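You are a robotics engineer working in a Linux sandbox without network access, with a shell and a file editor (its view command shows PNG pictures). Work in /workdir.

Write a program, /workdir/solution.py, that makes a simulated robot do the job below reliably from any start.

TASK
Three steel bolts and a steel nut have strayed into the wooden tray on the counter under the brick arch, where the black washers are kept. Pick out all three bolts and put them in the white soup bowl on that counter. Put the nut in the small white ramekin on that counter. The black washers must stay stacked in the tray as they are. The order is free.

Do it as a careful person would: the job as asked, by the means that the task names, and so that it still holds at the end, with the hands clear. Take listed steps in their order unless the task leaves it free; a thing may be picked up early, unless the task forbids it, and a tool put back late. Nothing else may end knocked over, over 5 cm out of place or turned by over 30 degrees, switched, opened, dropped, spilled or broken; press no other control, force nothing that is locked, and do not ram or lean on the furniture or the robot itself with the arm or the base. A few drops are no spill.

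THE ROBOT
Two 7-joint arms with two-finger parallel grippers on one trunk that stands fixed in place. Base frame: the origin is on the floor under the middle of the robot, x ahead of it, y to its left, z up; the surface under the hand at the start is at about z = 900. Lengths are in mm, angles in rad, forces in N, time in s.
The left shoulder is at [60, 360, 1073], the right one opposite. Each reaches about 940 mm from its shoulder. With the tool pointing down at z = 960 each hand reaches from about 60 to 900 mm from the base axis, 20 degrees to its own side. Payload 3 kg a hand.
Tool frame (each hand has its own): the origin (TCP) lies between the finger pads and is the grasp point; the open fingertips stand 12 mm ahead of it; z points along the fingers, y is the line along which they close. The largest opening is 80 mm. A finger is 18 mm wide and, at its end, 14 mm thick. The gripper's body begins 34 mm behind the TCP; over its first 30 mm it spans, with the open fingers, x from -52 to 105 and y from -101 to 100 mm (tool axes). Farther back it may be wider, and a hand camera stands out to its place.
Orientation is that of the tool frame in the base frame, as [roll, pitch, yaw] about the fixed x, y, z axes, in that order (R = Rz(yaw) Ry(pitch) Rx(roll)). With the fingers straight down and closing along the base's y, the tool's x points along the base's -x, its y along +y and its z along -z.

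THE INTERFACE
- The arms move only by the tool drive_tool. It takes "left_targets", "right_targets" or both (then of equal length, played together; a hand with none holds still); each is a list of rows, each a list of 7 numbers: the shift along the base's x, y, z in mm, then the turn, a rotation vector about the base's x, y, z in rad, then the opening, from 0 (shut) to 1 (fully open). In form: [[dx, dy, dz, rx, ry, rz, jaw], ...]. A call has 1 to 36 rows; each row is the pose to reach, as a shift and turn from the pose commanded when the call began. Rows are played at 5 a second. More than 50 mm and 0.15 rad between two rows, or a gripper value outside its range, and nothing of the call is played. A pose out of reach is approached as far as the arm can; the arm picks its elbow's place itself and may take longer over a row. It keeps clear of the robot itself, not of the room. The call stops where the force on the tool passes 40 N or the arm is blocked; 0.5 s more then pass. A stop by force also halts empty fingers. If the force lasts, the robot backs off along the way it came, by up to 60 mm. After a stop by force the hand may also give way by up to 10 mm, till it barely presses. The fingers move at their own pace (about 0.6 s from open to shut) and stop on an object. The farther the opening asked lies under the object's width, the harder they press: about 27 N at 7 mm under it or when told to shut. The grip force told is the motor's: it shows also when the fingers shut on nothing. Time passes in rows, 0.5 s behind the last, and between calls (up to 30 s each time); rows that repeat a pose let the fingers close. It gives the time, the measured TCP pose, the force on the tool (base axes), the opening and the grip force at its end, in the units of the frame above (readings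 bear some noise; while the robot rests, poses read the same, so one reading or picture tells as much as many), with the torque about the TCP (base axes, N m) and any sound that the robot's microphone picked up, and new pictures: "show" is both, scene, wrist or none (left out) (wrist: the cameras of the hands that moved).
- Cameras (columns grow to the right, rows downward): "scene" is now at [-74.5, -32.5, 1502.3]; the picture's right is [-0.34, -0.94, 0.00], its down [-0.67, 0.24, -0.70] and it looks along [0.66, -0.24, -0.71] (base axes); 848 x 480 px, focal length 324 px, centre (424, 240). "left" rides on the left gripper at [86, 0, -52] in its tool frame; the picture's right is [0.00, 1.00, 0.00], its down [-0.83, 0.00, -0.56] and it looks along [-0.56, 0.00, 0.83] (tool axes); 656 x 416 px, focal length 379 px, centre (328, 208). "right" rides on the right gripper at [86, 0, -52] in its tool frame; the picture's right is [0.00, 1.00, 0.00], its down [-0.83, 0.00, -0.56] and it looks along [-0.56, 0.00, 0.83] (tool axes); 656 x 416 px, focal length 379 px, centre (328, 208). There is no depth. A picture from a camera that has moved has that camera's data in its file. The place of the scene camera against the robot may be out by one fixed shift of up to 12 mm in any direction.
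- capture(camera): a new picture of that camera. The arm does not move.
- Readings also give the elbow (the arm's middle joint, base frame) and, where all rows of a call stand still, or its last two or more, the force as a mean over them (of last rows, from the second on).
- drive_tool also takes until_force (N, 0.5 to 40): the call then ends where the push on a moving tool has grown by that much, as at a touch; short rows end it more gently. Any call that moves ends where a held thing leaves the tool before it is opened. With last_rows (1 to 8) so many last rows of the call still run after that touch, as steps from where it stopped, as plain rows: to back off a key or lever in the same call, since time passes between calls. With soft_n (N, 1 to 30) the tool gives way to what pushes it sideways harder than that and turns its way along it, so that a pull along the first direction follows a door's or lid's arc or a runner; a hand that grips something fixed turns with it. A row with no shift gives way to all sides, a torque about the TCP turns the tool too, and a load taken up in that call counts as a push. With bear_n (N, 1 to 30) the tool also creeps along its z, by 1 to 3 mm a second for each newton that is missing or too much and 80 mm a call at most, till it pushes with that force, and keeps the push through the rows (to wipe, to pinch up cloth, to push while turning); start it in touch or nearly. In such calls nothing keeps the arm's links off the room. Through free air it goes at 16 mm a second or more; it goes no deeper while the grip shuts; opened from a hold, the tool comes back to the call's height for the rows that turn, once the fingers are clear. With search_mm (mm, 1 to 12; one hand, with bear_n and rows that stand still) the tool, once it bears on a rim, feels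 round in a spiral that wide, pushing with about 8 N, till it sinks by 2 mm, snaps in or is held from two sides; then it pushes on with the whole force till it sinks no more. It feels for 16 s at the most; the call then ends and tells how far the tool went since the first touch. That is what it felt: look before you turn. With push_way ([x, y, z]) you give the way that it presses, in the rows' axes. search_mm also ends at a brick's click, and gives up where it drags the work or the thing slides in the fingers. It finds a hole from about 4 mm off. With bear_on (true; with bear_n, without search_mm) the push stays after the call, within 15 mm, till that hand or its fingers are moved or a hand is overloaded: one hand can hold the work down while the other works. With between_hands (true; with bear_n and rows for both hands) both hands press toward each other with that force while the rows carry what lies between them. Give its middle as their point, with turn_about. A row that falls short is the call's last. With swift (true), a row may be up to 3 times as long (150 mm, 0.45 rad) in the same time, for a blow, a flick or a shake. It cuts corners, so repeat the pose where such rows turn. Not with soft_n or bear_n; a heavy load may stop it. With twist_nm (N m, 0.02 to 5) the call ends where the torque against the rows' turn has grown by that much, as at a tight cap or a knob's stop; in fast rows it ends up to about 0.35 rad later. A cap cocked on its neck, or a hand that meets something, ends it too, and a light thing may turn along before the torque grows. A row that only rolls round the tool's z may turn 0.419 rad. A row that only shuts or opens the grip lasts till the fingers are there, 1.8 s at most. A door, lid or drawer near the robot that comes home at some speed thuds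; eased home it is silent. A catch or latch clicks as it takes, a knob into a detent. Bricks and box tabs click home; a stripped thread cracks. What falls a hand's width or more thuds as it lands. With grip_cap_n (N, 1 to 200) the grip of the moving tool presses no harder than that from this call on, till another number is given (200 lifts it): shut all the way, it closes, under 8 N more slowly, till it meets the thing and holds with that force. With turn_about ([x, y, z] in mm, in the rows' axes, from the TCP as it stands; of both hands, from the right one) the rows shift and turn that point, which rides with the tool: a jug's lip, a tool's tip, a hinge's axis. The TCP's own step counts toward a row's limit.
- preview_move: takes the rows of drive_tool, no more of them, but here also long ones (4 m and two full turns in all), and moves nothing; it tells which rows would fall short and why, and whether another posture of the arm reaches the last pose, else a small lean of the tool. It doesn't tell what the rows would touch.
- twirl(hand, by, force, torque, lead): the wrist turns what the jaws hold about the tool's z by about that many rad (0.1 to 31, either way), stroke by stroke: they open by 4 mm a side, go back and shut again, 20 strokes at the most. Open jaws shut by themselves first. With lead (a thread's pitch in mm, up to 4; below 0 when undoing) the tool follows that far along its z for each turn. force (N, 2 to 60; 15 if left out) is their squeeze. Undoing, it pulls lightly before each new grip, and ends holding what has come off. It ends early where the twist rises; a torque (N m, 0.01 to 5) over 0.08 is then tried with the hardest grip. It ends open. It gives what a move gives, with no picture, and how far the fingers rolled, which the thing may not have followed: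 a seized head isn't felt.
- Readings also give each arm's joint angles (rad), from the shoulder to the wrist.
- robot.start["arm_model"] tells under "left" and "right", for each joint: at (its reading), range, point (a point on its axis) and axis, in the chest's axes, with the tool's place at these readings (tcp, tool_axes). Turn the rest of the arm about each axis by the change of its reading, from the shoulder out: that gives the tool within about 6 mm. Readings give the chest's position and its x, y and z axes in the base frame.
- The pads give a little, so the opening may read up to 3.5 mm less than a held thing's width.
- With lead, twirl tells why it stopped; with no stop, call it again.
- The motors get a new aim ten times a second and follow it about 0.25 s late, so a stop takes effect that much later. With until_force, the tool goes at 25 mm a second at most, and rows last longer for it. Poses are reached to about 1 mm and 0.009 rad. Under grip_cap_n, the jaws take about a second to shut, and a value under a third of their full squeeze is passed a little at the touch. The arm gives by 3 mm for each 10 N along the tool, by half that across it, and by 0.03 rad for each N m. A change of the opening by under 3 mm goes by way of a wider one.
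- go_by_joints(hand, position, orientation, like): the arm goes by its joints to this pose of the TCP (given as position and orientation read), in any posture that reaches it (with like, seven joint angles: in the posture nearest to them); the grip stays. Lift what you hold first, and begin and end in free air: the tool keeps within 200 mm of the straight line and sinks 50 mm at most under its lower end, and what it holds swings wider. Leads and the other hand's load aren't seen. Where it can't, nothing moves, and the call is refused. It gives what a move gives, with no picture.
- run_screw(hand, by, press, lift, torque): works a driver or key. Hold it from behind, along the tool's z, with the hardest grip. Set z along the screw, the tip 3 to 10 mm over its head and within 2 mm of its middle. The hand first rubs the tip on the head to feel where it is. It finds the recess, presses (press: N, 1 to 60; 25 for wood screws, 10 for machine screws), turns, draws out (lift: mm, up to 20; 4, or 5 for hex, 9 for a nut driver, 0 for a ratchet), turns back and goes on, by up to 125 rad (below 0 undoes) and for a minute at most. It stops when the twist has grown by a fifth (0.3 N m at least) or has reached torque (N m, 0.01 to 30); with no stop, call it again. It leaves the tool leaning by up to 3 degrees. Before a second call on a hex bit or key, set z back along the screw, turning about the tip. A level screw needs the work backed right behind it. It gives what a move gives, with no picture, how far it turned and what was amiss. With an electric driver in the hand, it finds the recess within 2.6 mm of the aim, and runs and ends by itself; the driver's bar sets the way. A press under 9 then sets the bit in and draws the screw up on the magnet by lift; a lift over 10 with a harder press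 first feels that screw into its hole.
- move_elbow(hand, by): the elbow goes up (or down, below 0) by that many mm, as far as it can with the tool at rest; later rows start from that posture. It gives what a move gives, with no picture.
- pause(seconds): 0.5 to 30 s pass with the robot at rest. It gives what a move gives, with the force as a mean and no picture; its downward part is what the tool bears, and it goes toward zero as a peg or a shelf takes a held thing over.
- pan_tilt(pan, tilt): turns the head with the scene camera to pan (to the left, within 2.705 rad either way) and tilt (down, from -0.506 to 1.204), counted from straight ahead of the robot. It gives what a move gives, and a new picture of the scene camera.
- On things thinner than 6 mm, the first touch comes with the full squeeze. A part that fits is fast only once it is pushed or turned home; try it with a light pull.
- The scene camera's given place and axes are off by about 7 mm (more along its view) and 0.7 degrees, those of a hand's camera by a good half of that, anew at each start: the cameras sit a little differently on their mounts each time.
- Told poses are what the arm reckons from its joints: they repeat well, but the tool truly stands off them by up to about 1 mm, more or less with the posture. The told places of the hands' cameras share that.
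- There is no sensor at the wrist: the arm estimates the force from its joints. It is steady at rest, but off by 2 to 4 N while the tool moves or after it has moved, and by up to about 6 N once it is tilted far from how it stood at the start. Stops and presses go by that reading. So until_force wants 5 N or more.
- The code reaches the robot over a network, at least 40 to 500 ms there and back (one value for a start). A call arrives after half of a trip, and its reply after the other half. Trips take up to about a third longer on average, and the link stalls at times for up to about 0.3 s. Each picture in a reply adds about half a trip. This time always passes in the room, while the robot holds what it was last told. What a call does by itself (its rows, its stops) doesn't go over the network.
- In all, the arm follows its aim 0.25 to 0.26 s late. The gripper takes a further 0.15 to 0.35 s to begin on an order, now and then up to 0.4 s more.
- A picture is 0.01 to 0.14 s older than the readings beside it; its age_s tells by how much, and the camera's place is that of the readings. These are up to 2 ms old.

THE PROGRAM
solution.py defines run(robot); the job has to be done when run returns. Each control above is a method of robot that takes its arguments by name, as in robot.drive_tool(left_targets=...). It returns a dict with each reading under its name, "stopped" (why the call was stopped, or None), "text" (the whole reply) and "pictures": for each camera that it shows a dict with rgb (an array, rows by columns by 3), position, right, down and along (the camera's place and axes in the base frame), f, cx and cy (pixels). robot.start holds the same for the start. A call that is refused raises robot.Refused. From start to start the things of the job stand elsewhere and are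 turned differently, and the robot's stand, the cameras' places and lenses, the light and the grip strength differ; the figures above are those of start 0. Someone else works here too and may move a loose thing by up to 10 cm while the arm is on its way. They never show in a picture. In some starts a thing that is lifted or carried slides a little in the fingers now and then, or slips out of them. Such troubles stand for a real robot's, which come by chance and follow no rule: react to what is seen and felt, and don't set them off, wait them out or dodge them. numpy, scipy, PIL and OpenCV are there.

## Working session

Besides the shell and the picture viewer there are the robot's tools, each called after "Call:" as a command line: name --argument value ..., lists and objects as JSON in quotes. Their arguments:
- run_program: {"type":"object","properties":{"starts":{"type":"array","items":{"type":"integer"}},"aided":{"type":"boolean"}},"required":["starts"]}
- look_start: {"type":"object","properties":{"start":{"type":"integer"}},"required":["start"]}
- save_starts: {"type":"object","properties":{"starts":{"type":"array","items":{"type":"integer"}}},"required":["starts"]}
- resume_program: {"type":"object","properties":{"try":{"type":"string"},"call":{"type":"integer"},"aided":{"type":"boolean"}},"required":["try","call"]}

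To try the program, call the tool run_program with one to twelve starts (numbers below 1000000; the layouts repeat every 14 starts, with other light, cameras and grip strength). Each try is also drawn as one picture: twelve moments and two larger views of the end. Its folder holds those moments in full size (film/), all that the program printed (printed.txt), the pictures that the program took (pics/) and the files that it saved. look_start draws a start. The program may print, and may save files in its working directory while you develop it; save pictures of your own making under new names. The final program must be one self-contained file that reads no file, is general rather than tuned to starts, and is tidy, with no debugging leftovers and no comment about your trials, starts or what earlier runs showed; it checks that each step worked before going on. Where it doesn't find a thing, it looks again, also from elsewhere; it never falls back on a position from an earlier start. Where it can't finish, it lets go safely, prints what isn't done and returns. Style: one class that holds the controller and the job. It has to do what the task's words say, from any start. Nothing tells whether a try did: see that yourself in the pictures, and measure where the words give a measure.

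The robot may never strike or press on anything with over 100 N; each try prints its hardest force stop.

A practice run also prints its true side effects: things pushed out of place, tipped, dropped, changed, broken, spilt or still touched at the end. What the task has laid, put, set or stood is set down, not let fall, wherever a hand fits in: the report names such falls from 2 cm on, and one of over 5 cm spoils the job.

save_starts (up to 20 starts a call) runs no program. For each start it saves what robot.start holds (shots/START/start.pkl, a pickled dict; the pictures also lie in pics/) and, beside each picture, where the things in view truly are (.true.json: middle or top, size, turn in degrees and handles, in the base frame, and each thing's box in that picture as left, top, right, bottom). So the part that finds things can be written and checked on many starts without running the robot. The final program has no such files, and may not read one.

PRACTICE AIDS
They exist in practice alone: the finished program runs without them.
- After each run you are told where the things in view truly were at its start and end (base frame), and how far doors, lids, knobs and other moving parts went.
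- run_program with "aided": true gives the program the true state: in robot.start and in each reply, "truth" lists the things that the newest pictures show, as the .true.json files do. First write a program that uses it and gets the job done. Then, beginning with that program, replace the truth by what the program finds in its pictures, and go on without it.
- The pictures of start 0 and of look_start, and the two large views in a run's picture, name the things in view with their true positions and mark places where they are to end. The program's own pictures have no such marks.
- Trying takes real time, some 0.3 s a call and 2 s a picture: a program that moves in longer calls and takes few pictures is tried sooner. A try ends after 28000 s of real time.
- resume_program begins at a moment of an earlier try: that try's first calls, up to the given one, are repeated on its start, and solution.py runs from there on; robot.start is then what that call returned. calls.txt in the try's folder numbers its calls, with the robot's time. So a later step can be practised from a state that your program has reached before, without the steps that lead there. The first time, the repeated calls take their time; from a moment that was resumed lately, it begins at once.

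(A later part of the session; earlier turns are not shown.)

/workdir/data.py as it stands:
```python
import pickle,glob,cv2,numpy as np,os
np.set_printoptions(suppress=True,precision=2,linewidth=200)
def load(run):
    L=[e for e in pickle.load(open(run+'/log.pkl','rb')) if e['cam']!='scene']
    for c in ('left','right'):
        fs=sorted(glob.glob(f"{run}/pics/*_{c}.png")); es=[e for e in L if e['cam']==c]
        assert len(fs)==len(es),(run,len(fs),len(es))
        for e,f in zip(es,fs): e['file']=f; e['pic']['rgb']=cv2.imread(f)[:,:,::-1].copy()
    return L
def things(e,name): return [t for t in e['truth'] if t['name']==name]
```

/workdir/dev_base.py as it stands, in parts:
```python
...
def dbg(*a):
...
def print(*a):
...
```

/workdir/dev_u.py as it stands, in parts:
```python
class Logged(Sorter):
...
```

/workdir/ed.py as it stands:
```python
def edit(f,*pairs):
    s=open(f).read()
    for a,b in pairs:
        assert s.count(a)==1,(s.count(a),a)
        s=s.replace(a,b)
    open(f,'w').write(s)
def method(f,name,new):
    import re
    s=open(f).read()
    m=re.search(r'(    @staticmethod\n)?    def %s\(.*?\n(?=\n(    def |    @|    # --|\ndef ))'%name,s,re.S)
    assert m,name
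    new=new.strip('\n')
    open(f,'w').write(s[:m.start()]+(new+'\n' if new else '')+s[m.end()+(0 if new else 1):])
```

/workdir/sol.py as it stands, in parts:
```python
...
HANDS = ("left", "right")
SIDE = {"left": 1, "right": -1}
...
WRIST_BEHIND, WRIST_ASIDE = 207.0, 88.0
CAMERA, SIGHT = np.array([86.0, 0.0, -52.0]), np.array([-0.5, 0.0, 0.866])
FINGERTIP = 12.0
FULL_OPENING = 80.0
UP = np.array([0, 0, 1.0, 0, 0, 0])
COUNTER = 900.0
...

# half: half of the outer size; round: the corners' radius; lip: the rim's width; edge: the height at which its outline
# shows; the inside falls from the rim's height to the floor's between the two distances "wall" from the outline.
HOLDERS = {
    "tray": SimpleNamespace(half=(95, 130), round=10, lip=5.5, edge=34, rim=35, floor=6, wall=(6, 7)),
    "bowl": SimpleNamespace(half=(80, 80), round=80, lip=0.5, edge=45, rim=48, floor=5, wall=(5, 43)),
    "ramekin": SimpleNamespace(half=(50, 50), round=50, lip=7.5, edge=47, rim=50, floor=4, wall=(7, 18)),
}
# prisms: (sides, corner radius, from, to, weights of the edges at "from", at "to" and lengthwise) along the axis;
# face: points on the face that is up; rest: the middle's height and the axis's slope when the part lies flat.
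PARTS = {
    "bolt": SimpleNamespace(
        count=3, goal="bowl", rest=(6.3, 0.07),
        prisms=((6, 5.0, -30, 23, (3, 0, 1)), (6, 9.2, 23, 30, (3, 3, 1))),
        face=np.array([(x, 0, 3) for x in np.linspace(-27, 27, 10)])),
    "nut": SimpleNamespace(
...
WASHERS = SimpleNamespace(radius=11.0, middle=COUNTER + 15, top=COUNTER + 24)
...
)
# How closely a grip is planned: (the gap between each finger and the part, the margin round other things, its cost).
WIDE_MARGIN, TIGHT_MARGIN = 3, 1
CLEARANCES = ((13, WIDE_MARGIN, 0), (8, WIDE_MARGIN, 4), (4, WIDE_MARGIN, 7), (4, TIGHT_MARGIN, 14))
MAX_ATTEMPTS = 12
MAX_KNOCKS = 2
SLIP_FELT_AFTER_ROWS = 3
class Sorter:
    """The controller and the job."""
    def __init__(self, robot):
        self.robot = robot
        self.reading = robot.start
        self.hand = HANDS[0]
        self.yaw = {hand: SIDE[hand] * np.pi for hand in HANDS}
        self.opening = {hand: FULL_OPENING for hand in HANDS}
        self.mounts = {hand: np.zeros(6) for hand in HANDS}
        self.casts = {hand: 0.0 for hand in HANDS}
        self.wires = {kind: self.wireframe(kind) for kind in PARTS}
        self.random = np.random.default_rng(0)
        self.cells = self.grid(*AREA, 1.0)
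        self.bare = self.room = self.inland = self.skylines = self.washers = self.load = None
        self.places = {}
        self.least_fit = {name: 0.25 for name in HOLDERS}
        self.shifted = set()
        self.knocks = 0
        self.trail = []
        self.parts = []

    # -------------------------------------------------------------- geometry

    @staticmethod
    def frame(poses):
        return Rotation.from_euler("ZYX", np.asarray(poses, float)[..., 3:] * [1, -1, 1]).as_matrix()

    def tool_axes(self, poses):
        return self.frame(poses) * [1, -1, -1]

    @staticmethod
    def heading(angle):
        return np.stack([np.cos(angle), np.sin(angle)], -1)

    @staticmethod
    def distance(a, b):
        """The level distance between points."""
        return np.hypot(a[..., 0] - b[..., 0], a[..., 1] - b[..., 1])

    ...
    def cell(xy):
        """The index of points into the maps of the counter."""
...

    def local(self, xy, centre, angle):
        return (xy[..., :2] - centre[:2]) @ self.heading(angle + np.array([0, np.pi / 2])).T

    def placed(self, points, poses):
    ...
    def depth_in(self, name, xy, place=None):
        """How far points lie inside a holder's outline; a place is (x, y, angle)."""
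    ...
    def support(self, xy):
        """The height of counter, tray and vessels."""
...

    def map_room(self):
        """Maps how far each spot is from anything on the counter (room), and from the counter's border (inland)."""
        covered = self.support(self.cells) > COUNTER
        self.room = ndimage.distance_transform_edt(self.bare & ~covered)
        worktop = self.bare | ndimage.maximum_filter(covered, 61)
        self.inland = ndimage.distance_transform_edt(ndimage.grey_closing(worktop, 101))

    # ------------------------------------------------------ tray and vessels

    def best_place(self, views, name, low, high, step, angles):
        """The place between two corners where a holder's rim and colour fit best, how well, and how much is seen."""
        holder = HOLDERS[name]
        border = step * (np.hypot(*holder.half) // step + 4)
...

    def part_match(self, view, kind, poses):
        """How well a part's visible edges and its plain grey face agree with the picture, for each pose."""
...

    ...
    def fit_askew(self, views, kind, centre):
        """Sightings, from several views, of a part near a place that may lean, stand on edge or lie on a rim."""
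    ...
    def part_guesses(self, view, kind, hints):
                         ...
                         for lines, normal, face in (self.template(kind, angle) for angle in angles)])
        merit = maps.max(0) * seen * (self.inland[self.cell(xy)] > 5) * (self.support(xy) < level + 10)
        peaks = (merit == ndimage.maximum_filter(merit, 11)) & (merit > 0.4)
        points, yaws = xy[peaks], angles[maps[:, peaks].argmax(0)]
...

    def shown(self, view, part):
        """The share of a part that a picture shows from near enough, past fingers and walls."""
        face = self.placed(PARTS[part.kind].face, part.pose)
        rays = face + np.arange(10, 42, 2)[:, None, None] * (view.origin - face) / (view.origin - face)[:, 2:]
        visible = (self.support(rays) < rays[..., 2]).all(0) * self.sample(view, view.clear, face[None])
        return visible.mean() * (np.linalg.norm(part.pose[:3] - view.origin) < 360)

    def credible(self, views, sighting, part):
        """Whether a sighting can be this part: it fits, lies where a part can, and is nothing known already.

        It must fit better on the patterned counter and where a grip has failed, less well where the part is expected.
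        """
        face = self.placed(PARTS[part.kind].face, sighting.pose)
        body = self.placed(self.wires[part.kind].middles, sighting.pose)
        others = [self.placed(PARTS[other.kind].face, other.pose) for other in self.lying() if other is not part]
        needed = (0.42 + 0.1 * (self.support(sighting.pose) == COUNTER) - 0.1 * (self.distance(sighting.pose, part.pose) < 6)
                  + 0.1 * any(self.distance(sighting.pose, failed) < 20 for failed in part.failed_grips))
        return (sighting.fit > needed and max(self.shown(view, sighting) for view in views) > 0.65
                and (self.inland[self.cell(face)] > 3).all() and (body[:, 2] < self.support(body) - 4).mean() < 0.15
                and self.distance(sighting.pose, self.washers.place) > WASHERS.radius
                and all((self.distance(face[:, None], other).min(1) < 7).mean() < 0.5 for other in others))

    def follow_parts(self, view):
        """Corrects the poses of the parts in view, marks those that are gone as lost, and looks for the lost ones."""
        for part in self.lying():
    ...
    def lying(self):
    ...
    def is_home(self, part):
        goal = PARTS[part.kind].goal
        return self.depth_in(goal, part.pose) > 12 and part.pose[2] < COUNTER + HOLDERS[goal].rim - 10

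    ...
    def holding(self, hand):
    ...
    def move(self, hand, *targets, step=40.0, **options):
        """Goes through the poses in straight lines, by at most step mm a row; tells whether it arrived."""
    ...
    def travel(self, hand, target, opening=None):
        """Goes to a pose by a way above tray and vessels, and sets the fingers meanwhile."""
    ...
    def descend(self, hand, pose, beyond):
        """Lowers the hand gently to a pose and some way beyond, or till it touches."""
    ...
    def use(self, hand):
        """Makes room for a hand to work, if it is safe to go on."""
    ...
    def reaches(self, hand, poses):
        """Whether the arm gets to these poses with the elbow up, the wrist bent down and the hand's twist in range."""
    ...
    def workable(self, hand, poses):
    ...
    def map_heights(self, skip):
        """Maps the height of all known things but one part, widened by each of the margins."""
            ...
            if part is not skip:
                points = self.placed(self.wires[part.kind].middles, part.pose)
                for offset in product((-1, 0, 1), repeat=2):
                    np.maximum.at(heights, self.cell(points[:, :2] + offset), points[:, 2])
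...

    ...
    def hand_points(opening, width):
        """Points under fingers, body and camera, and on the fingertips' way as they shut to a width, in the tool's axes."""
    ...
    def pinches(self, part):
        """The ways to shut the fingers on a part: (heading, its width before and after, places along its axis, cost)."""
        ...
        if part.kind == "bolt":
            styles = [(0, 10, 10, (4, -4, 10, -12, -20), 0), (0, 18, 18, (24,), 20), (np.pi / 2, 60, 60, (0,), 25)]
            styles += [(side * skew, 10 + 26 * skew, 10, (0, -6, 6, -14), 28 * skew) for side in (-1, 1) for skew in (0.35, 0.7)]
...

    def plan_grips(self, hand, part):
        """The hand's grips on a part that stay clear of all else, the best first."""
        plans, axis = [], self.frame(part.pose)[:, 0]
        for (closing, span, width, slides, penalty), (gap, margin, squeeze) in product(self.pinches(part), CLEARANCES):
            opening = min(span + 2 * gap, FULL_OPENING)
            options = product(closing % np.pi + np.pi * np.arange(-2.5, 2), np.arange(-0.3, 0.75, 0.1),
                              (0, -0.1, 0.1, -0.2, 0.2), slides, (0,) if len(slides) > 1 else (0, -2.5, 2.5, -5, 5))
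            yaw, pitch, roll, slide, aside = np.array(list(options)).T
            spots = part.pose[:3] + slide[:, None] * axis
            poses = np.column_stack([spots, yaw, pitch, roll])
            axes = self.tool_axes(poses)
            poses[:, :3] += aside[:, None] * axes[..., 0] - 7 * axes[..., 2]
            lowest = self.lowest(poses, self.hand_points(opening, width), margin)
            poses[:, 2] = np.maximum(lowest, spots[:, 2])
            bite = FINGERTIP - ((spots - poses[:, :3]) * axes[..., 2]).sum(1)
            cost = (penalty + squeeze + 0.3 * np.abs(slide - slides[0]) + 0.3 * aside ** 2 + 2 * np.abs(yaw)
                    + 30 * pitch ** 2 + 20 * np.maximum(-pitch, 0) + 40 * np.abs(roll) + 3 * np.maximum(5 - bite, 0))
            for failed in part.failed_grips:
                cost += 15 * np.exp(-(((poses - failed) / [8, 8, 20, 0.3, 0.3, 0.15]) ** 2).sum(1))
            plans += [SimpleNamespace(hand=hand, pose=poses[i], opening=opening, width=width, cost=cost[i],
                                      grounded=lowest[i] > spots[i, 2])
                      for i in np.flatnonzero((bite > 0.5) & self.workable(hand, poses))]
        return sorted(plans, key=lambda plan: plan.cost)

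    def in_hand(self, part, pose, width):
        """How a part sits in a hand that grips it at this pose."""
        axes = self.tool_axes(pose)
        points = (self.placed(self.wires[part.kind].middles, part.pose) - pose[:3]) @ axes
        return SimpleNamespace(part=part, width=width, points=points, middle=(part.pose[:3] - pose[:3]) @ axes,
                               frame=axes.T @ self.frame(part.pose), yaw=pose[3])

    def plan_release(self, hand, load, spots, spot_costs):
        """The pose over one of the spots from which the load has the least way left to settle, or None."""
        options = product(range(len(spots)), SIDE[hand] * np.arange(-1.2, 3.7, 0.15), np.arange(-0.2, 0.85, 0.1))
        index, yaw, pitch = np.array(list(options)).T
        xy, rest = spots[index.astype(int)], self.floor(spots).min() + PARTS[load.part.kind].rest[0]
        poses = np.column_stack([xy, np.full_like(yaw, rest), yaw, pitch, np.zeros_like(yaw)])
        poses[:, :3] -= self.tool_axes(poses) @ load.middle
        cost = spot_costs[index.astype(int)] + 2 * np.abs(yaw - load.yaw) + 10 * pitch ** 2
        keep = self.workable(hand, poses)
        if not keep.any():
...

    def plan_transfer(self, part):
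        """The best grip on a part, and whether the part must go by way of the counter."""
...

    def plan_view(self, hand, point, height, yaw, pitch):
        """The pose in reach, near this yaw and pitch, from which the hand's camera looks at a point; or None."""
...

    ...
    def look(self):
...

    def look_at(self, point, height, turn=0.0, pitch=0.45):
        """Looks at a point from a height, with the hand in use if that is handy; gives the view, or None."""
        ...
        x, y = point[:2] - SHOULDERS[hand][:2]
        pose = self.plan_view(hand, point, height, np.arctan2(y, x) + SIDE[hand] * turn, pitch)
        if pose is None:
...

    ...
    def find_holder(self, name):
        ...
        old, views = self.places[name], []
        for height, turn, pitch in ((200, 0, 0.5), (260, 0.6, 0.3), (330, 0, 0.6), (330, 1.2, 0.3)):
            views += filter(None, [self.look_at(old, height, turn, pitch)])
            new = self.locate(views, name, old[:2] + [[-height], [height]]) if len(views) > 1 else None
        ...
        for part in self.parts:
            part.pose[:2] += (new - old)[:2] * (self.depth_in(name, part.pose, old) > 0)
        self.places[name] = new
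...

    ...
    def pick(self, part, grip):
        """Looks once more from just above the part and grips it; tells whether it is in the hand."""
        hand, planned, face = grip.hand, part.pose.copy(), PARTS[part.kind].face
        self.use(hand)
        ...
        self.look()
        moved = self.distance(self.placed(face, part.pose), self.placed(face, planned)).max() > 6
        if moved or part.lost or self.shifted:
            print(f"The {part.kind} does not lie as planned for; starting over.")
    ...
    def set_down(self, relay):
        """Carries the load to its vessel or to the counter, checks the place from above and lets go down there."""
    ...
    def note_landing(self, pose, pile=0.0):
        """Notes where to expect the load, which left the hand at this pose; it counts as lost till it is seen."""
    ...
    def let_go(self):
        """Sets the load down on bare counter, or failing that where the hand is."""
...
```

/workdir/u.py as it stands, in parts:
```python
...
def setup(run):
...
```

```bash
cd /workdir && cp sol.py sol_v2.py && cat > e4.py <<'EOF'
from ed import *
f='sol.py'
s=open(f).read()
a=s.index("# half: half of the outer size"); b=s.index("# prisms:")
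s=s[:a]+'''# half: half of the outer size; round: the corners' radius; lip: the rim's width; edge: the height at which its outline
# shows; the inside falls from the rim's height to the floor's between the two distances "wall" from the outline;
# flare: how far the rim stands out over the foot.
HOLDERS = {
    "tray": SimpleNamespace(half=(95, 130), round=10, lip=5.5, edge=34, rim=35, floor=6, wall=(6, 7), flare=0),
    "bowl": SimpleNamespace(half=(80, 80), round=80, lip=0.5, edge=45, rim=48, floor=5, wall=(5, 43), flare=42),
    "ramekin": SimpleNamespace(half=(50, 50), round=50, lip=7.5, edge=47, rim=50, floor=4, wall=(7, 18), flare=0),
}
'''+s[b:]
a=s.index("# How closely a grip is planned"); b=s.index("MAX_ATTEMPTS =")
s=s[:a]+"WIDE_MARGIN, TIGHT_MARGIN = 3, 1\nNEARLY_SHUT = 3.0\n"+s[b:]
open(f,'w').write(s)
method(f,'floor','''
    def underside(self, xy):
        """The height up to which there is room under a flared wall."""
        height = 0
        for name, holder in HOLDERS.items():
            if holder.flare:
                height += np.interp(self.depth_in(name, xy), [0, holder.flare], [holder.edge, 0], left=0)
        return COUNTER + height

    def sunk(self, points):
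        """How deep points lie in a wall or a floor; below 0 in free air."""
        return np.minimum(self.support(points) - points[..., 2], points[..., 2] - self.underside(points))

    def floor(self, xy):
        """The height of the level surface that a part can lie on."""
        return COUNTER + HOLDERS["tray"].floor * ((self.support(xy) > COUNTER) & (self.underside(xy) < COUNTER + 11))
''')
edit(f,
("""        merit = maps.max(0) * seen * (self.inland[self.cell(xy)] > 5) * (self.support(xy) < level + 10)
""","""        roomy = (self.support(xy) < level + 10) | (self.underside(xy) > level)
        merit = maps.max(0) * seen * roomy * (self.inland[self.cell(xy)] > 5)
"""),
("(self.support(rays) < rays[..., 2]).all(0)","(self.sunk(rays) < 0).all(0)"),
("""(np.pi / 2, 60, 60, (0,), 25)]""","]"),("(24,), 20), ]","(24,), 20)]"),
)
method(f,'credible','''
    def credible(self, views, sighting, part):
        """Whether a sighting can be this part: it fits, lies where a part can, and is nothing known already.

        It must fit better on the patterned counter, where a grip has failed, and if it turns up along another part's
        edges; it may fit less well right where the part is expected.
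        """
        face, away = self.face(sighting), self.distance(sighting.pose, part.pose)
        gap = min((np.median(self.distance(face[:, None], self.face(other)).min(1))
                   for other in self.lying() if other is not part), default=np.inf)
        failed = any(self.distance(sighting.pose, grip) < 20 for grip in part.failed_grips)
        needed = (0.42 + 0.1 * (self.floor(sighting.pose) == COUNTER) + 0.1 * failed + 0.14 * (gap < 16 and away > 30)
                  - 0.1 * (away < 6))
        return (sighting.fit > needed and gap > 7 and max(self.shown(view, sighting) for view in views) > 0.65
                and (self.inland[self.cell(face)] > 3).all() and (self.sunk(self.body(sighting)) > 4).mean() < 0.15
                and self.distance(sighting.pose, self.washers.place) > WASHERS.radius)
''')
edit(f,
("    def part_match(self",'''    def face(self, part):
        return self.placed(PARTS[part.kind].face, part.pose)

    def body(self, part):
        return self.placed(self.wires[part.kind].middles, part.pose)

    def part_match(self'''),
("""        face = self.placed(PARTS[part.kind].face, part.pose)
        rays""","""        face = self.face(part)
        rays"""),
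("                points = self.placed(self.wires[part.kind].middles, part.pose)\n","                points = self.body(part)\n"),
("(self.placed(self.wires[part.kind].middles, part.pose) - pose[:3]) @ axes","(self.body(part) - pose[:3]) @ axes"),
("hand, planned, face = grip.hand, part.pose.copy(), PARTS[part.kind].face","hand, planned, face = grip.hand, part.pose.copy(), self.face(part)"),
("""        moved = self.distance(self.placed(face, part.pose), self.placed(face, planned)).max() > 6
        if moved or part.lost or self.shifted:""","""        if part.lost or self.shifted or self.distance(self.face(part), face).max() > 6:"""),
)
method(f,'plan_grips','''
    def plan_grips(self, hand, part):
        """The hand's grips on a part that stay clear of all else, the best first."""
        plans, axis, body = [], self.frame(part.pose)[:, 0], self.body(part)
        for (closing, span, width, slides, penalty), gap in product(self.pinches(part), (13, 8, 4)):
            opening = span + 2 * gap
            yaw, pitch, roll, slide = self.combinations(closing % np.pi + np.pi * np.arange(-2.5, 2), PITCHES,
                                                        (0, -0.1, 0.1, -0.2, 0.2), slides)
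            spots = part.pose[:3] + slide[:, None] * axis
            poses = np.column_stack([spots, yaw, pitch, roll])
            along = self.tool_axes(poses)[..., 2]
            poses[:, :3] -= 7 * along
            lowest = self.lowest(poses, self.hand_points(opening, width))
            poses[:, 2] = np.maximum(lowest, spots[:, 2])
            bite = FINGERTIP - ((spots - poses[:, :3]) * along).sum(1)
            under_palm = np.einsum("nki,ni->nk", poses[:, None, :3] - body, along).max(1) < 28
            cost = (penalty + 0.8 * (13 - gap) + 0.3 * np.abs(slide - slides[0]) + 3 * np.maximum(5 - bite, 0)
                    + self.awkwardness(poses, part.failed_grips))
            plans += [SimpleNamespace(hand=hand, pose=poses[i], opening=opening, width=width, cost=cost[i],
                                      grounded=lowest[i] > spots[i, 2])
                      for i in np.flatnonzero((bite > 0.5) & under_palm & self.workable(hand, poses))]
        return sorted(plans, key=lambda plan: plan.cost)

    @staticmethod
    def awkwardness(poses, failures):
        """The cost of leaning and turning the hand, and of coming close to a pose that has failed."""
        yaw, pitch, roll = poses[:, 3:].T
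        repeats = sum(np.exp(-(((poses - failed) / [8, 8, 20, 0.3, 0.3, 0.15]) ** 2).sum(1)) for failed in failures)
        return 2 * np.abs(yaw) + 30 * pitch ** 2 + 20 * np.maximum(-pitch, 0) + 40 * np.abs(roll) + 15 * repeats

    def plan_drag(self, spots, shift, failures=(), shares=(0, 0.5, 1)):
        """How shut fingertips can rest on one of the spots, clear of all else at these shares of a shift; or None."""
        index, yaw, pitch, x, y = self.combinations(range(len(spots)), np.arange(-3.6, 3.7, 0.15), PITCHES,
                                                    (0, -5, 5), (0, -9, 9))
        tips = np.column_stack([np.clip(x - 200 * pitch, -9, 9), y, np.full_like(x, FINGERTIP)])
        poses = np.column_stack([spots[index.astype(int)], yaw, pitch, np.zeros_like(x)])
        cost = 0.2 * self.distance(poses, spots.mean(0)) + 0.4 * (np.abs(x) + np.abs(y))
        poses[:, :3] -= np.einsum("nij,nj->ni", self.tool_axes(poses), tips)
        cost += self.awkwardness(poses, failures)
        shift, points = np.pad(shift, (0, 4)), self.hand_points(NEARLY_SHUT, 0)
        able = np.array([self.workable(hand, poses) & self.workable(hand, poses + shift) for hand in HANDS])
        for margin in (WIDE_MARGIN, TIGHT_MARGIN):
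            clear = np.flatnonzero(able.any(0))
            for share in shares:
                if len(clear):
                    clear = clear[self.lowest(poses[clear] + share * shift, points, margin) <= poses[clear, 2]]
            if len(clear):
                best = clear[np.argmin(cost[clear])]
                return SimpleNamespace(hand=HANDS[np.argmax(able[:, best])], pose=poses[best], shift=shift)
        return None

    def plan_freeing(self, part):
        """A drag that takes a hemmed-in part to where it has more room, or None."""
        level = self.floor(part.pose) + 3
        blocked = ((self.skylines[TIGHT_MARGIN] > level) & (self.underside(self.cells) < level + 15)) | (self.inland < 30)
        covered = blocked | (self.skylines[TIGHT_MARGIN] > level)
        length, angle = self.combinations((20, 35), np.arange(16) * np.pi / 8)
        shifts = length[:, None] * self.heading(angle)
        ways = self.cell(self.body(part)[:, :2] + np.linspace(0, shifts, 9)[:, :, None])
        clearance, room = self.gap_map(blocked)[ways], self.gap_map(covered)[ways]
        passable = (clearance >= np.minimum(clearance[0], 3) - 1.5).all((0, 2))
        merit = np.minimum(room, 40).min(2) + np.minimum(room, 40).mean(2)
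        gain = (merit[-1] - merit[0] - 0.1 * length) * passable
        plans = (self.plan_drag(self.face(part) + UP[:3], shifts[i], part.failed_grips)
                 for i in np.argsort(-gain)[:3] if gain[i] > 0)
        return next(filter(None, plans), None)

    def plan_uncovering(self, part):
        """A short drag of the bowl by its floor, away from a part that lies under its wall; or None."""
        bowl, shifts = self.places["bowl"][:2], BOWL_SHIFT * self.heading(np.arange(24) * np.pi / 12)
        spare = -np.max([self.depth_in(name, bowl + shifts) for name in HOLDERS if name != "bowl"], 0)
        spare = np.minimum(spare, self.inland[self.cell(bowl + shifts)]) - HOLDERS["bowl"].round
        gain = (self.distance(bowl + shifts, part.pose) - self.distance(bowl, part.pose)) * (spare > 4)
        xy = bowl + np.vstack([[0, 0], 20 * self.heading(np.arange(8) * np.pi / 4)])
        plans = (self.plan_drag(np.column_stack([xy, self.support(xy) + pile]), shifts[np.argmax(gain)], shares=(0,))
                 for pile in (3, 18, 28) if gain.max() > 10)
        return next(filter(None, plans), None)
''')
method(f,'plan_view','''
    def plan_view(self, hand, point, height, yaw, slant=(0, 0)):
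        """A pose in reach, near this yaw, from which the camera looks at a point; or None.

        The line of sight's level part is as near to the slant as can be, and the hand keeps over mapped counter.
        """
        yaws, pitch, roll = self.combinations(yaw + np.arange(-3.2, 3.3, 0.1), np.arange(0, 1.25, 0.05),
                                              (0, -0.35, 0.35, -0.7, 0.7))
        poses = np.column_stack([np.zeros((len(yaws), 3)), yaws, pitch, roll])
        axes = self.tool_axes(poses)
        camera, sight, corners = axes @ CAMERA, axes @ SIGHT, HAND_CORNERS @ axes.swapaxes(1, 2)
        above = height + camera[:, 2] - np.minimum(corners[..., 2].min(1), 0)
        poses[:, :3] = [*point[:2], COUNTER] - camera + sight * (above / sight[:, 2])[:, None]
        unmapped = ~self.open[self.cell(poses[:, None, :3] + corners)]
        cost = np.abs(yaws - yaw) + 0.7 * np.abs(roll) + 10 * ((sight[:, :2] - slant) ** 2).sum(1) + unmapped.sum(1)
        cost[~self.reaches(hand, poses)] = np.inf
        return poses[np.argmin(cost)] if np.isfinite(cost.min()) else None
''')
method(f,'map_room','''
    def map_room(self):
        """Maps how far each spot is from anything on the counter (room) and from the mapped counter's border (inland).

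        Nothing tall stands on that counter or in front of it (open).
        """
        covered = self.support(self.cells) > COUNTER
        self.room = self.gap_map(covered | ~self.bare)
        worktop = ndimage.grey_closing(self.bare | ndimage.maximum_filter(covered, 61), 101)
        self.inland = self.gap_map(~worktop)
        self.open = np.maximum.accumulate(worktop[::-1])[::-1]
''')
edit(f,
("    def local(self",'''    @staticmethod
    def gap_map(mask):
        """How far each cell of a map lies outside a mask; below 0 inside it."""
        return ndimage.distance_transform_edt(~mask) - ndimage.distance_transform_edt(mask)

    @staticmethod
    def combinations(*choices):
        """Every way to take one value from each choice, as one array for each."""
        return np.array(list(product(*choices)), float).T

    def local(self'''),
("NEARLY_SHUT = 3.0\n","NEARLY_SHUT = 3.0\nBOWL_SHIFT = 38.0\nPITCHES = np.arange(-3, 8) / 10\n"),
("FINGERTIP = 12.0\n","HAND_CORNERS = np.array([(105, 0, -37), (0, -101, -34), (0, 101, -34), (0, 0, -WRIST_BEHIND)])\nFINGERTIP = 12.0\n"),
("self.inland = self.skylines =","self.inland = self.open = self.skylines ="),
("        self.knocks = 0\n","        self.knocks = 0\n        self.bowl_drawn = False\n"),
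("def look_at(self, point, height, turn=0.0, pitch=0.45):","def look_at(self, point, height, slant=(0, 0)):"),
("np.arctan2(y, x) + SIDE[hand] * turn, pitch)","np.arctan2(y, x), slant)"),
("""        for height, turn, pitch in ((200, 0, 0.5), (260, 0.6, 0.3), (330, 0, 0.6), (330, 1.2, 0.3)):
            views += filter(None, [self.look_at(old, height, turn, pitch)])""","""        for height, slant in ((200, (0, 0)), (260, (-0.2, 0)), (330, (0.1, 0)), (330, (-0.2, 0))):
            views += filter(None, [self.look_at(old, height, slant)])"""),
)
method(f,'search','''
    def stations(self, spot):
        """Heights and slants for looking at a spot; near the bowl, the last ones look in under its wall."""
        stations = [(spot, 170, (0, 0)), (spot, 130, (-0.33, 0)), (spot, 130, (0, -0.33))]
        bowl = self.places["bowl"][:2]
        if self.distance(spot, bowl) < 125:
            side = np.arctan2(*(spot - bowl)[::-1])
            stations += [(bowl + 75 * out, 110, -0.65 * out) for out in self.heading(side + np.array([0, 0.8, -0.8]))]
        return stations

    def search(self, part):
        """Looks for a lost part from several sides, first where it was last and then further around."""
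        print(f"Looking for a {part.kind}.")
        ring = part.pose[:2] + 160 * self.heading(part.attempts + np.arange(6) * np.pi / 3)
        for spot in (part.pose[:2].copy(), *ring[self.inland[self.cell(ring)] > 20]):
            views = []
            for station in self.stations(spot):
                views += filter(None, [self.look_at(*station)])
                if self.shifted or not (part.lost or part.attempts > 3):
                    return
            for sighting in self.fit_askew(views[:3], part.kind, spot) if len(views) > 1 else ():
                if sighting.fit > 0.5 and self.credible(views[:3], sighting, part):
                    part.pose, part.lost = sighting.pose, False
                    break
            if not part.lost:
                return
        part.attempts += MAX_ATTEMPTS // 2
''')
method(f,'transfer','''
    def drag(self, plan, force):
        """Rests the fingertips on a thing and draws it along; tells whether they went the whole way."""
        hand = plan.hand
        self.use(hand)
        if not self.travel(hand, plan.pose + 45 * UP, NEARLY_SHUT):
            return False
        self.descend(hand, plan.pose, 16)
        touched = self.reading["stopped"] and self.pose(hand)[2] < plan.pose[2] + 8
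        return touched and self.move(hand, self.pose(hand) + plan.shift, step=3, bear_n=force)

    def free(self, part):
        """Makes room round a part that no grip fits; it counts as lost till it is seen again."""
        plan, part.lost = self.plan_freeing(part), True
        if plan:
            print(f"There is no room to grip the {part.kind}; drawing it into the open.")
            if self.drag(plan, 5):
                part.pose = part.pose + plan.shift
            else:
                part.failed_grips.append(plan.pose)
        elif not self.bowl_drawn and self.underside(self.body(part)).max() > COUNTER:
            print(f"The {part.kind} lies under the bowl's wall; easing the bowl aside.")
            plan, self.bowl_drawn = self.plan_uncovering(part), True
            if plan:
                self.drag(plan, 10)
                self.shifted.add("bowl")

    def transfer(self, part):
        """Takes a part to its vessel or to the other hand's reach, and looks where it has come to lie."""
        grip, relay = self.plan_transfer(part)
        if grip is None:
            self.free(part)
            return
        if not self.pick(part, grip):
            return
        if not self.set_down(relay):
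            if self.holding(self.hand):
                self.let_go()
            else:
                print(f"The {part.kind} slipped out of the fingers.")
                row = np.argmin(np.linalg.norm(self.trail - self.pose(self.hand), axis=1))
                self.note_landing(self.trail[max(row - SLIP_FELT_AFTER_ROWS, 0)])
        pose = self.plan_view(self.hand, part.pose, 110, self.pose(self.hand)[3])
        if pose is not None and self.travel(self.hand, pose, FULL_OPENING):
            self.look()
''')
edit(f,("* (self.depth_in(name, part.pose, old) > 0)","* (self.depth_in(name, part.pose) > 0 and self.floor(part.pose) > COUNTER)"),
("return self.depth_in(goal, part.pose) > 12 and part.pose[2] < COUNTER + HOLDERS[goal].rim - 10",
 "return (self.depth_in(goal, part.pose) > 12\n                and self.underside(part.pose) < part.pose[2] < COUNTER + HOLDERS[goal].rim - 10)"))
s=open(f).read().replace("self.combinations(","self.choices(").replace("def combinations(*choices)","def choices(*values)").replace("product(*choices)","product(*values)").replace("Every way to take one value from each choice, as one array for each.","Every way to take one value from each list, as one array for each list.")
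open(f,'w').write(s)
EOF
python3 e4.py
cat > t14.py <<'EOF'
from u import *
np.set_printoptions(suppress=True,precision=2,linewidth=200)
rng=np.random.default_rng(int(sys.argv[1])); mode=sys.argv[2]
runs=['008_start0','009_start29','009_start30','011_start31','009_start32','008_start5','009_start34','009_start35','009_start36','009_start37','010_start38','010_start39','010_start40','011_start41']
for r in runs[int(sys.argv[1])%2::2]:
    S,L,mk,n=setup('runs/'+r); t=S.places['tray']; b=S.places['bowl'].copy(); S.washers.place=t[:2]
    out=[]
    for k in range(int(sys.argv[3])):
        S.places['bowl']=b.copy(); S.map_room()
        kind='bolt' if rng.random()<.7 or mode=='bowl' else 'nut'; h,sl=PARTS[kind].rest
        while True:
            if mode=='tray': xy=t[:2]+rng.uniform(-1,1,2)*[89,124]
            else: xy=b[:2]+rng.uniform(55,100)*S.heading(rng.uniform(1,3.2))
            p=SimpleNamespace(kind=kind,pose=np.array([*xy,(906 if mode=='tray' else 900)+h,rng.normal(0,.15) if rng.random()<.6 else rng.uniform(-3,3),sl,0]),lost=False,attempts=0,failed_grips=[])
            B=S.body(p); d=S.depth_in('tray',B); w=S.distance(B,t).min()
            if mode=='tray' and d.min()>6 and w>11 and (d.min()<22 or w<20): break
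            if mode=='bowl' and S.sunk(B).max()<2.5 and d.max()<0 and S.inland[S.cell(B)].min()>5: break
        S.parts=[p]; log='%s%s'%(kind[0],(p.pose[:2]-(t if mode=='tray' else b)[:2]).round().astype(int).tolist()+[round(float(p.pose[3]),1)]); drawn=False
        for it in range(5):
            S.map_heights(p)
            g=[x[0] for x in (S.plan_grips(hd,p) for hd in HANDS) if x]
            if g: log+=' G%d'%min(x.cost for x in g); break
            t0=time.time(); d=S.plan_freeing(p)
            if d: p.pose=p.pose+d.shift; log+=' D(%s p%.1f %.0fs)'%(d.hand[0],d.pose[4],time.time()-t0); continue
            d=mode=='bowl' and not drawn and S.plan_uncovering(p)
            if d: S.places['bowl']=b+d.shift[:3]; S.map_room(); drawn=True; log+=' B'; continue
            log+=' FAIL'; break
        out.append(log)
    print(r[4:],t[:2],' | '.join(out),flush=True)
EOF
(python3 t14.py 0 tray 8 > dbg/a.txt 2>&1 &  python3 t14.py 1 tray 8 > dbg/b.txt 2>&1; wait); cat dbg/a.txt dbg/b.txt
```

```text
start0 [742.5  94.5] b[-32, 23, 0.0] G5 | n[-48, -111, -0.2] D(l p0.0 3s) G7 | b[-13, 30, 2.7] G2 | b[46, -1, -0.1] G1 | b[41, 106, -2.9] D(l p0.0 3s) G1 | n[69, 80, -0.2] G19 | n[75, -58, 0.1] D(l p0.2 2s) G9 | n[76, -108, -2.6] D(l p0.4 1s) G19
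start30 [742.5 195. ] b[-46, 96, -0.2] G22 | b[57, -21, -2.9] G1 | b[49, -47, 0.3] G1 | n[-20, -108, -2.5] D(l p0.0 2s) G6 | b[66, -7, 1.6] D(l p0.0 2s) G11 | n[-66, -106, 0.5] D(l p0.0 2s) G7 | b[-1, -83, -1.1] G5 | n[74, -108, -0.7] D(l p0.2 1s) G11
start32 [792.   94.5] b[-25, -20, -0.2] G9 | b[36, 80, 2.1] G5 | b[-19, -106, -0.1] D(l p0.1 2s) G4 | b[15, -94, 1.1] G21 | n[71, 21, -0.2] G21 | b[58, 8, 3.0] G7 | b[-59, -27, -0.4] G1 | b[-54, 3, -0.1] G1
start34 [742.5 145.5] n[20, -106, -0.2] G12 | b[-54, 110, 0.1] D(l p0.0 3s) G8 | n[-13, -26, -0.1] G14 | b[60, 69, 0.8] G13 | b[35, 21, 0.1] G1 | b[-61, 52, 1.1] G14 | b[13, 16, -0.7] D(l p0.1 2s) G6 | b[-68, 1, -1.7] D(l p0.0 2s) G8
start36 [692.  145.5] b[57, -25, -0.1] G1 | b[3, 83, -1.5] G4 | n[66, -46, 0.2] G12 | n[-63, -54, 0.4] G6 | n[-9, -23, -0.3] G15 | b[29, -103, 0.2] D(l p0.0 2s) G1 | n[76, -7, -0.2] D(l p0.0 1s) G6 | n[-26, 103, -1.4] G15
start38 [790.5  94.5] n[-68, -63, -0.3] G12 | n[-22, -1, 0.1] G22 | b[-37, -25, -2.6] G2 | n[-7, 112, 0.1] D(l p0.0 1s) G7 | b[-8, 87, -1.4] G4 | n[-54, 107, -0.1] D(l p0.0 2s) G6 | b[54, -94, -0.4] G23 | b[-20, -81, 2.1] G5
start40 [741.5  94.5] b[3, -26, -0.2] G20 | n[56, -102, 1.6] D(l p0.2 1s) G12 | b[-54, 47, -2.5] G5 | b[58, 36, -0.0] G1 | b[-81, 77, 1.5] D(l p0.1 2s) G7 | b[54, 83, -1.5] G11 | b[3, 96, 0.1] G31 | b[48, 109, -0.1] D(l p0.0 2s) G5
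start29 [792.   94.5] b[51, -49, 0.0] G10 | b[45, -87, 1.1] D(l p0.4 2s) G30 | n[63, 90, -0.2] D(l p0.2 2s) G9 | b[-14, 22, 0.1] G13 | n[65, 33, -0.9] G18 | b[-53, -54, -0.1] G1 | b[17, 104, 0.0] D(l p0.1 3s) G1 | b[51, -51, 0.2] G14
start31 [742.5 144. ] b[-48, 85, -0.3] G5 | b[78, -74, 1.5] D(l p-0.2 2s) G7 | b[44, -14, 0.1] G1 | b[-44, -105, 0.2] D(l p0.1 2s) G2 | n[5, 28, -0.1] G8 | b[13, -85, -2.1] G3 | b[45, -40, -0.0] G1 | b[55, 71, 1.0] G13
start5 [692.  96.] b[26, 111, 0.0] D(l p0.0 2s) G1 | b[0, -19, -0.0] G34 | n[15, -108, -0.1] G9 | b[25, -112, -0.1] D(l p0.1 2s) G4 | b[58, 61, 0.1] G1 | n[59, -111, 1.9] D(l p0.1 1s) G7 | n[-26, 11, 0.3] G6 | n[-73, -72, 1.4] G12
start35 [692.   94.5] n[-66, 54, -0.1] G12 | n[63, -69, 0.1] G12 | b[46, -46, 0.1] G1 | n[69, 101, -2.4] D(l p0.0 3s) G9 | b[-60, -47, 0.4] G2 | n[66, -90, 1.1] D(l p0.0 2s) G7 | b[42, -23, -0.2] G1 | n[-64, -19, 0.1] G12
start37 [792.  193.5] b[45, -80, -1.2] G19 | b[1, 107, 0.2] D(l p0.0 1s) G1 | b[51, -35, 0.3] G7 | n[74, 33, 1.4] D(l p0.2 1s) G6 | n[70, -57, -0.7] G15 | b[-57, 80, -0.1] G1 | b[48, 112, -0.1] D(l p0.0 2s) G8 | b[-51, 64, -0.0] G1
start39 [742.5 145.5] b[-50, -1, -0.0] G1 | n[-69, -16, -1.6] G6 | n[-25, 11, 0.8] G12 | b[41, -17, -0.1] G1 | n[-59, -105, 2.2] D(l p0.0 2s) G6 | b[45, -105, 0.0] D(l p0.1 1s) G1 | n[-28, -97, -0.1] G8 | b[45, -89, -0.2] G11
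start41 [741.5  94.5] b[57, -65, 0.9] G19 | n[-18, -12, -2.6] G26 | b[-42, 97, -2.9] G23 | b[31, -109, 2.8] D(l p0.0 2s) G1 | n[0, -105, 2.7] G21 | b[54, 26, -0.2] G1 | b[46, 105, -0.1] D(l p0.1 2s) G1 | b[-38, -114, 0.0] D(l p0.1 2s) G4
```

```bash
cd /workdir && (python3 t14.py 0 bowl 6 > dbg/a.txt 2>&1 &  python3 t14.py 1 bowl 6 > dbg/b.txt 2>&1; wait); cat dbg/a.txt dbg/b.txt | sed 's/([lr] p[-0-9.]* [0-9]*s)//g'
```

```text
start0 [742.5  94.5] b[31, 60, -0.1] B G32 | b[-71, 42, -0.2] G16 | b[36, 65, -0.1] B G32 | b[-22, 80, 2.9] B G6 | b[-68, 49, -0.0] G22 | b[-9, 78, -0.0] B G23
start30 [742.5 195. ] b[-45, 55, 0.2] B G18 | b[-56, 18, -1.6] B G40 | b[-10, 57, 0.1] B D G13 | b[29, 59, -0.2] B D G29 | b[-7, 81, -1.8] G32 | b[24, 67, 2.6] B G43
start32 [792.   94.5] b[-49, 85, 0.3] G39 | b[40, 72, -2.9] G35 | b[-11, 57, 0.1] B D G15 | b[-4, 60, -0.1] B D G11 | b[-5, 80, 0.2] B G14 | b[-24, 95, -0.4] G23
start34 [742.5 145.5] b[-20, 58, -2.7] B D G8 | b[28, 93, -2.6] B G24 | b[-36, 65, 1.7] B G4 | b[-89, 33, 2.8] G2 | b[-86, 22, -0.0] G12 | b[18, 85, -0.1] D G39
start36 [692.  145.5] b[12, 80, -0.1] B D G15 | b[-63, 77, -0.0] G16 | b[-11, 81, 0.1] B D G22 | b[-55, 59, -2.6] B G15 | b[16, 87, -0.2] D D D G9 | b[-86, 42, -2.2] D G21
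start38 [790.5  94.5] b[-39, 65, -2.4] B G31 | b[-63, 67, 2.5] G5 | b[-25, 89, 0.4] D G16 | b[-27, 72, -2.5] B G38 | b[-84, 34, 0.0] G12 | b[-24, 67, -0.2] B G18
start40 [741.5  94.5] b[-48, 27, -2.2] B D G11 | b[-92, -2, -0.5] G18 | b[-51, 85, 2.5] G3 | b[-78, 53, -0.0] G12 | b[-26, 69, -0.2] B G15 | b[-81, 28, 0.5] G32
start29 [792.   94.5] b[25, 95, -1.1] B G38 | b[-30, 87, 0.0] D G23 | b[21, 73, -0.1] B D FAIL | b[-4, 89, 0.2] D G25 | b[-51, 71, 0.0] G33 | b[24, 74, 1.7] B D FAIL
start31 [742.5 144. ] b[45, 85, -0.2] D G7 | b[-81, 22, -0.0] G12 | b[-41, 66, -2.1] B G18 | b[-79, 34, 0.1] G16 | b[-2, 76, 0.0] B G29 | b[-5, 92, 0.0] D G7
start5 [692.  96.] b[23, 96, -0.0] D G7 | b[40, 71, 2.5] B G15 | b[-16, 60, 0.1] B D G7 | b[39, 62, 0.2] B G8 | b[-22, 81, 0.9] B G10 | b[-69, 64, -0.9] G10
start35 [692.   94.5] b[-15, 59, 0.1] B D G7 | b[-78, 24, -0.8] G21 | b[23, 68, 0.1] B G26 | b[-44, 53, 1.6] B G7 | b[-60, 66, 1.1] D G14 | b[19, 76, -0.6] B G21
start37 [792.  193.5] b[4, 73, -0.7] B D G27 | b[-68, 48, -0.1] G20 | b[40, 67, 0.1] B FAIL | b[-35, 82, 0.1] B G28 | b[-77, 30, -0.8] G18 | b[5, 61, 0.0] B D D G18
start39 [742.5 145.5] b[-80, 20, 0.6] G31 | b[2, 90, 0.3] D D G15 | b[-50, 74, -2.8] D G11 | b[-54, 66, -0.0] G33 | b[20, 75, -1.3] B G6 | b[11, 56, 0.1] B D G7
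start41 [741.5  94.5] b[25, 67, 0.0] B G28 | b[24, 64, 0.9] B G3 | b[36, 63, 0.1] B G12 | b[39, 84, -0.2] D G15 | b[19, 67, 0.1] B G23 | b[28, 68, 0.7] B G2
```

```bash
cd /workdir && cat >> dev_u.py <<'EOF'
def _drag(s,plan,force):
    dbg('PRINT drag',plan.hand,plan.pose.round(2),plan.shift[:2].round(),force); r=Sorter.drag(s,plan,force); dbg('PRINT dragged',bool(r)); return r
Logged.drag=_drag
EOF
cat sol.py dev_base.py dev_u.py dev_s.py > solution.py
```

```text
(no output)
```

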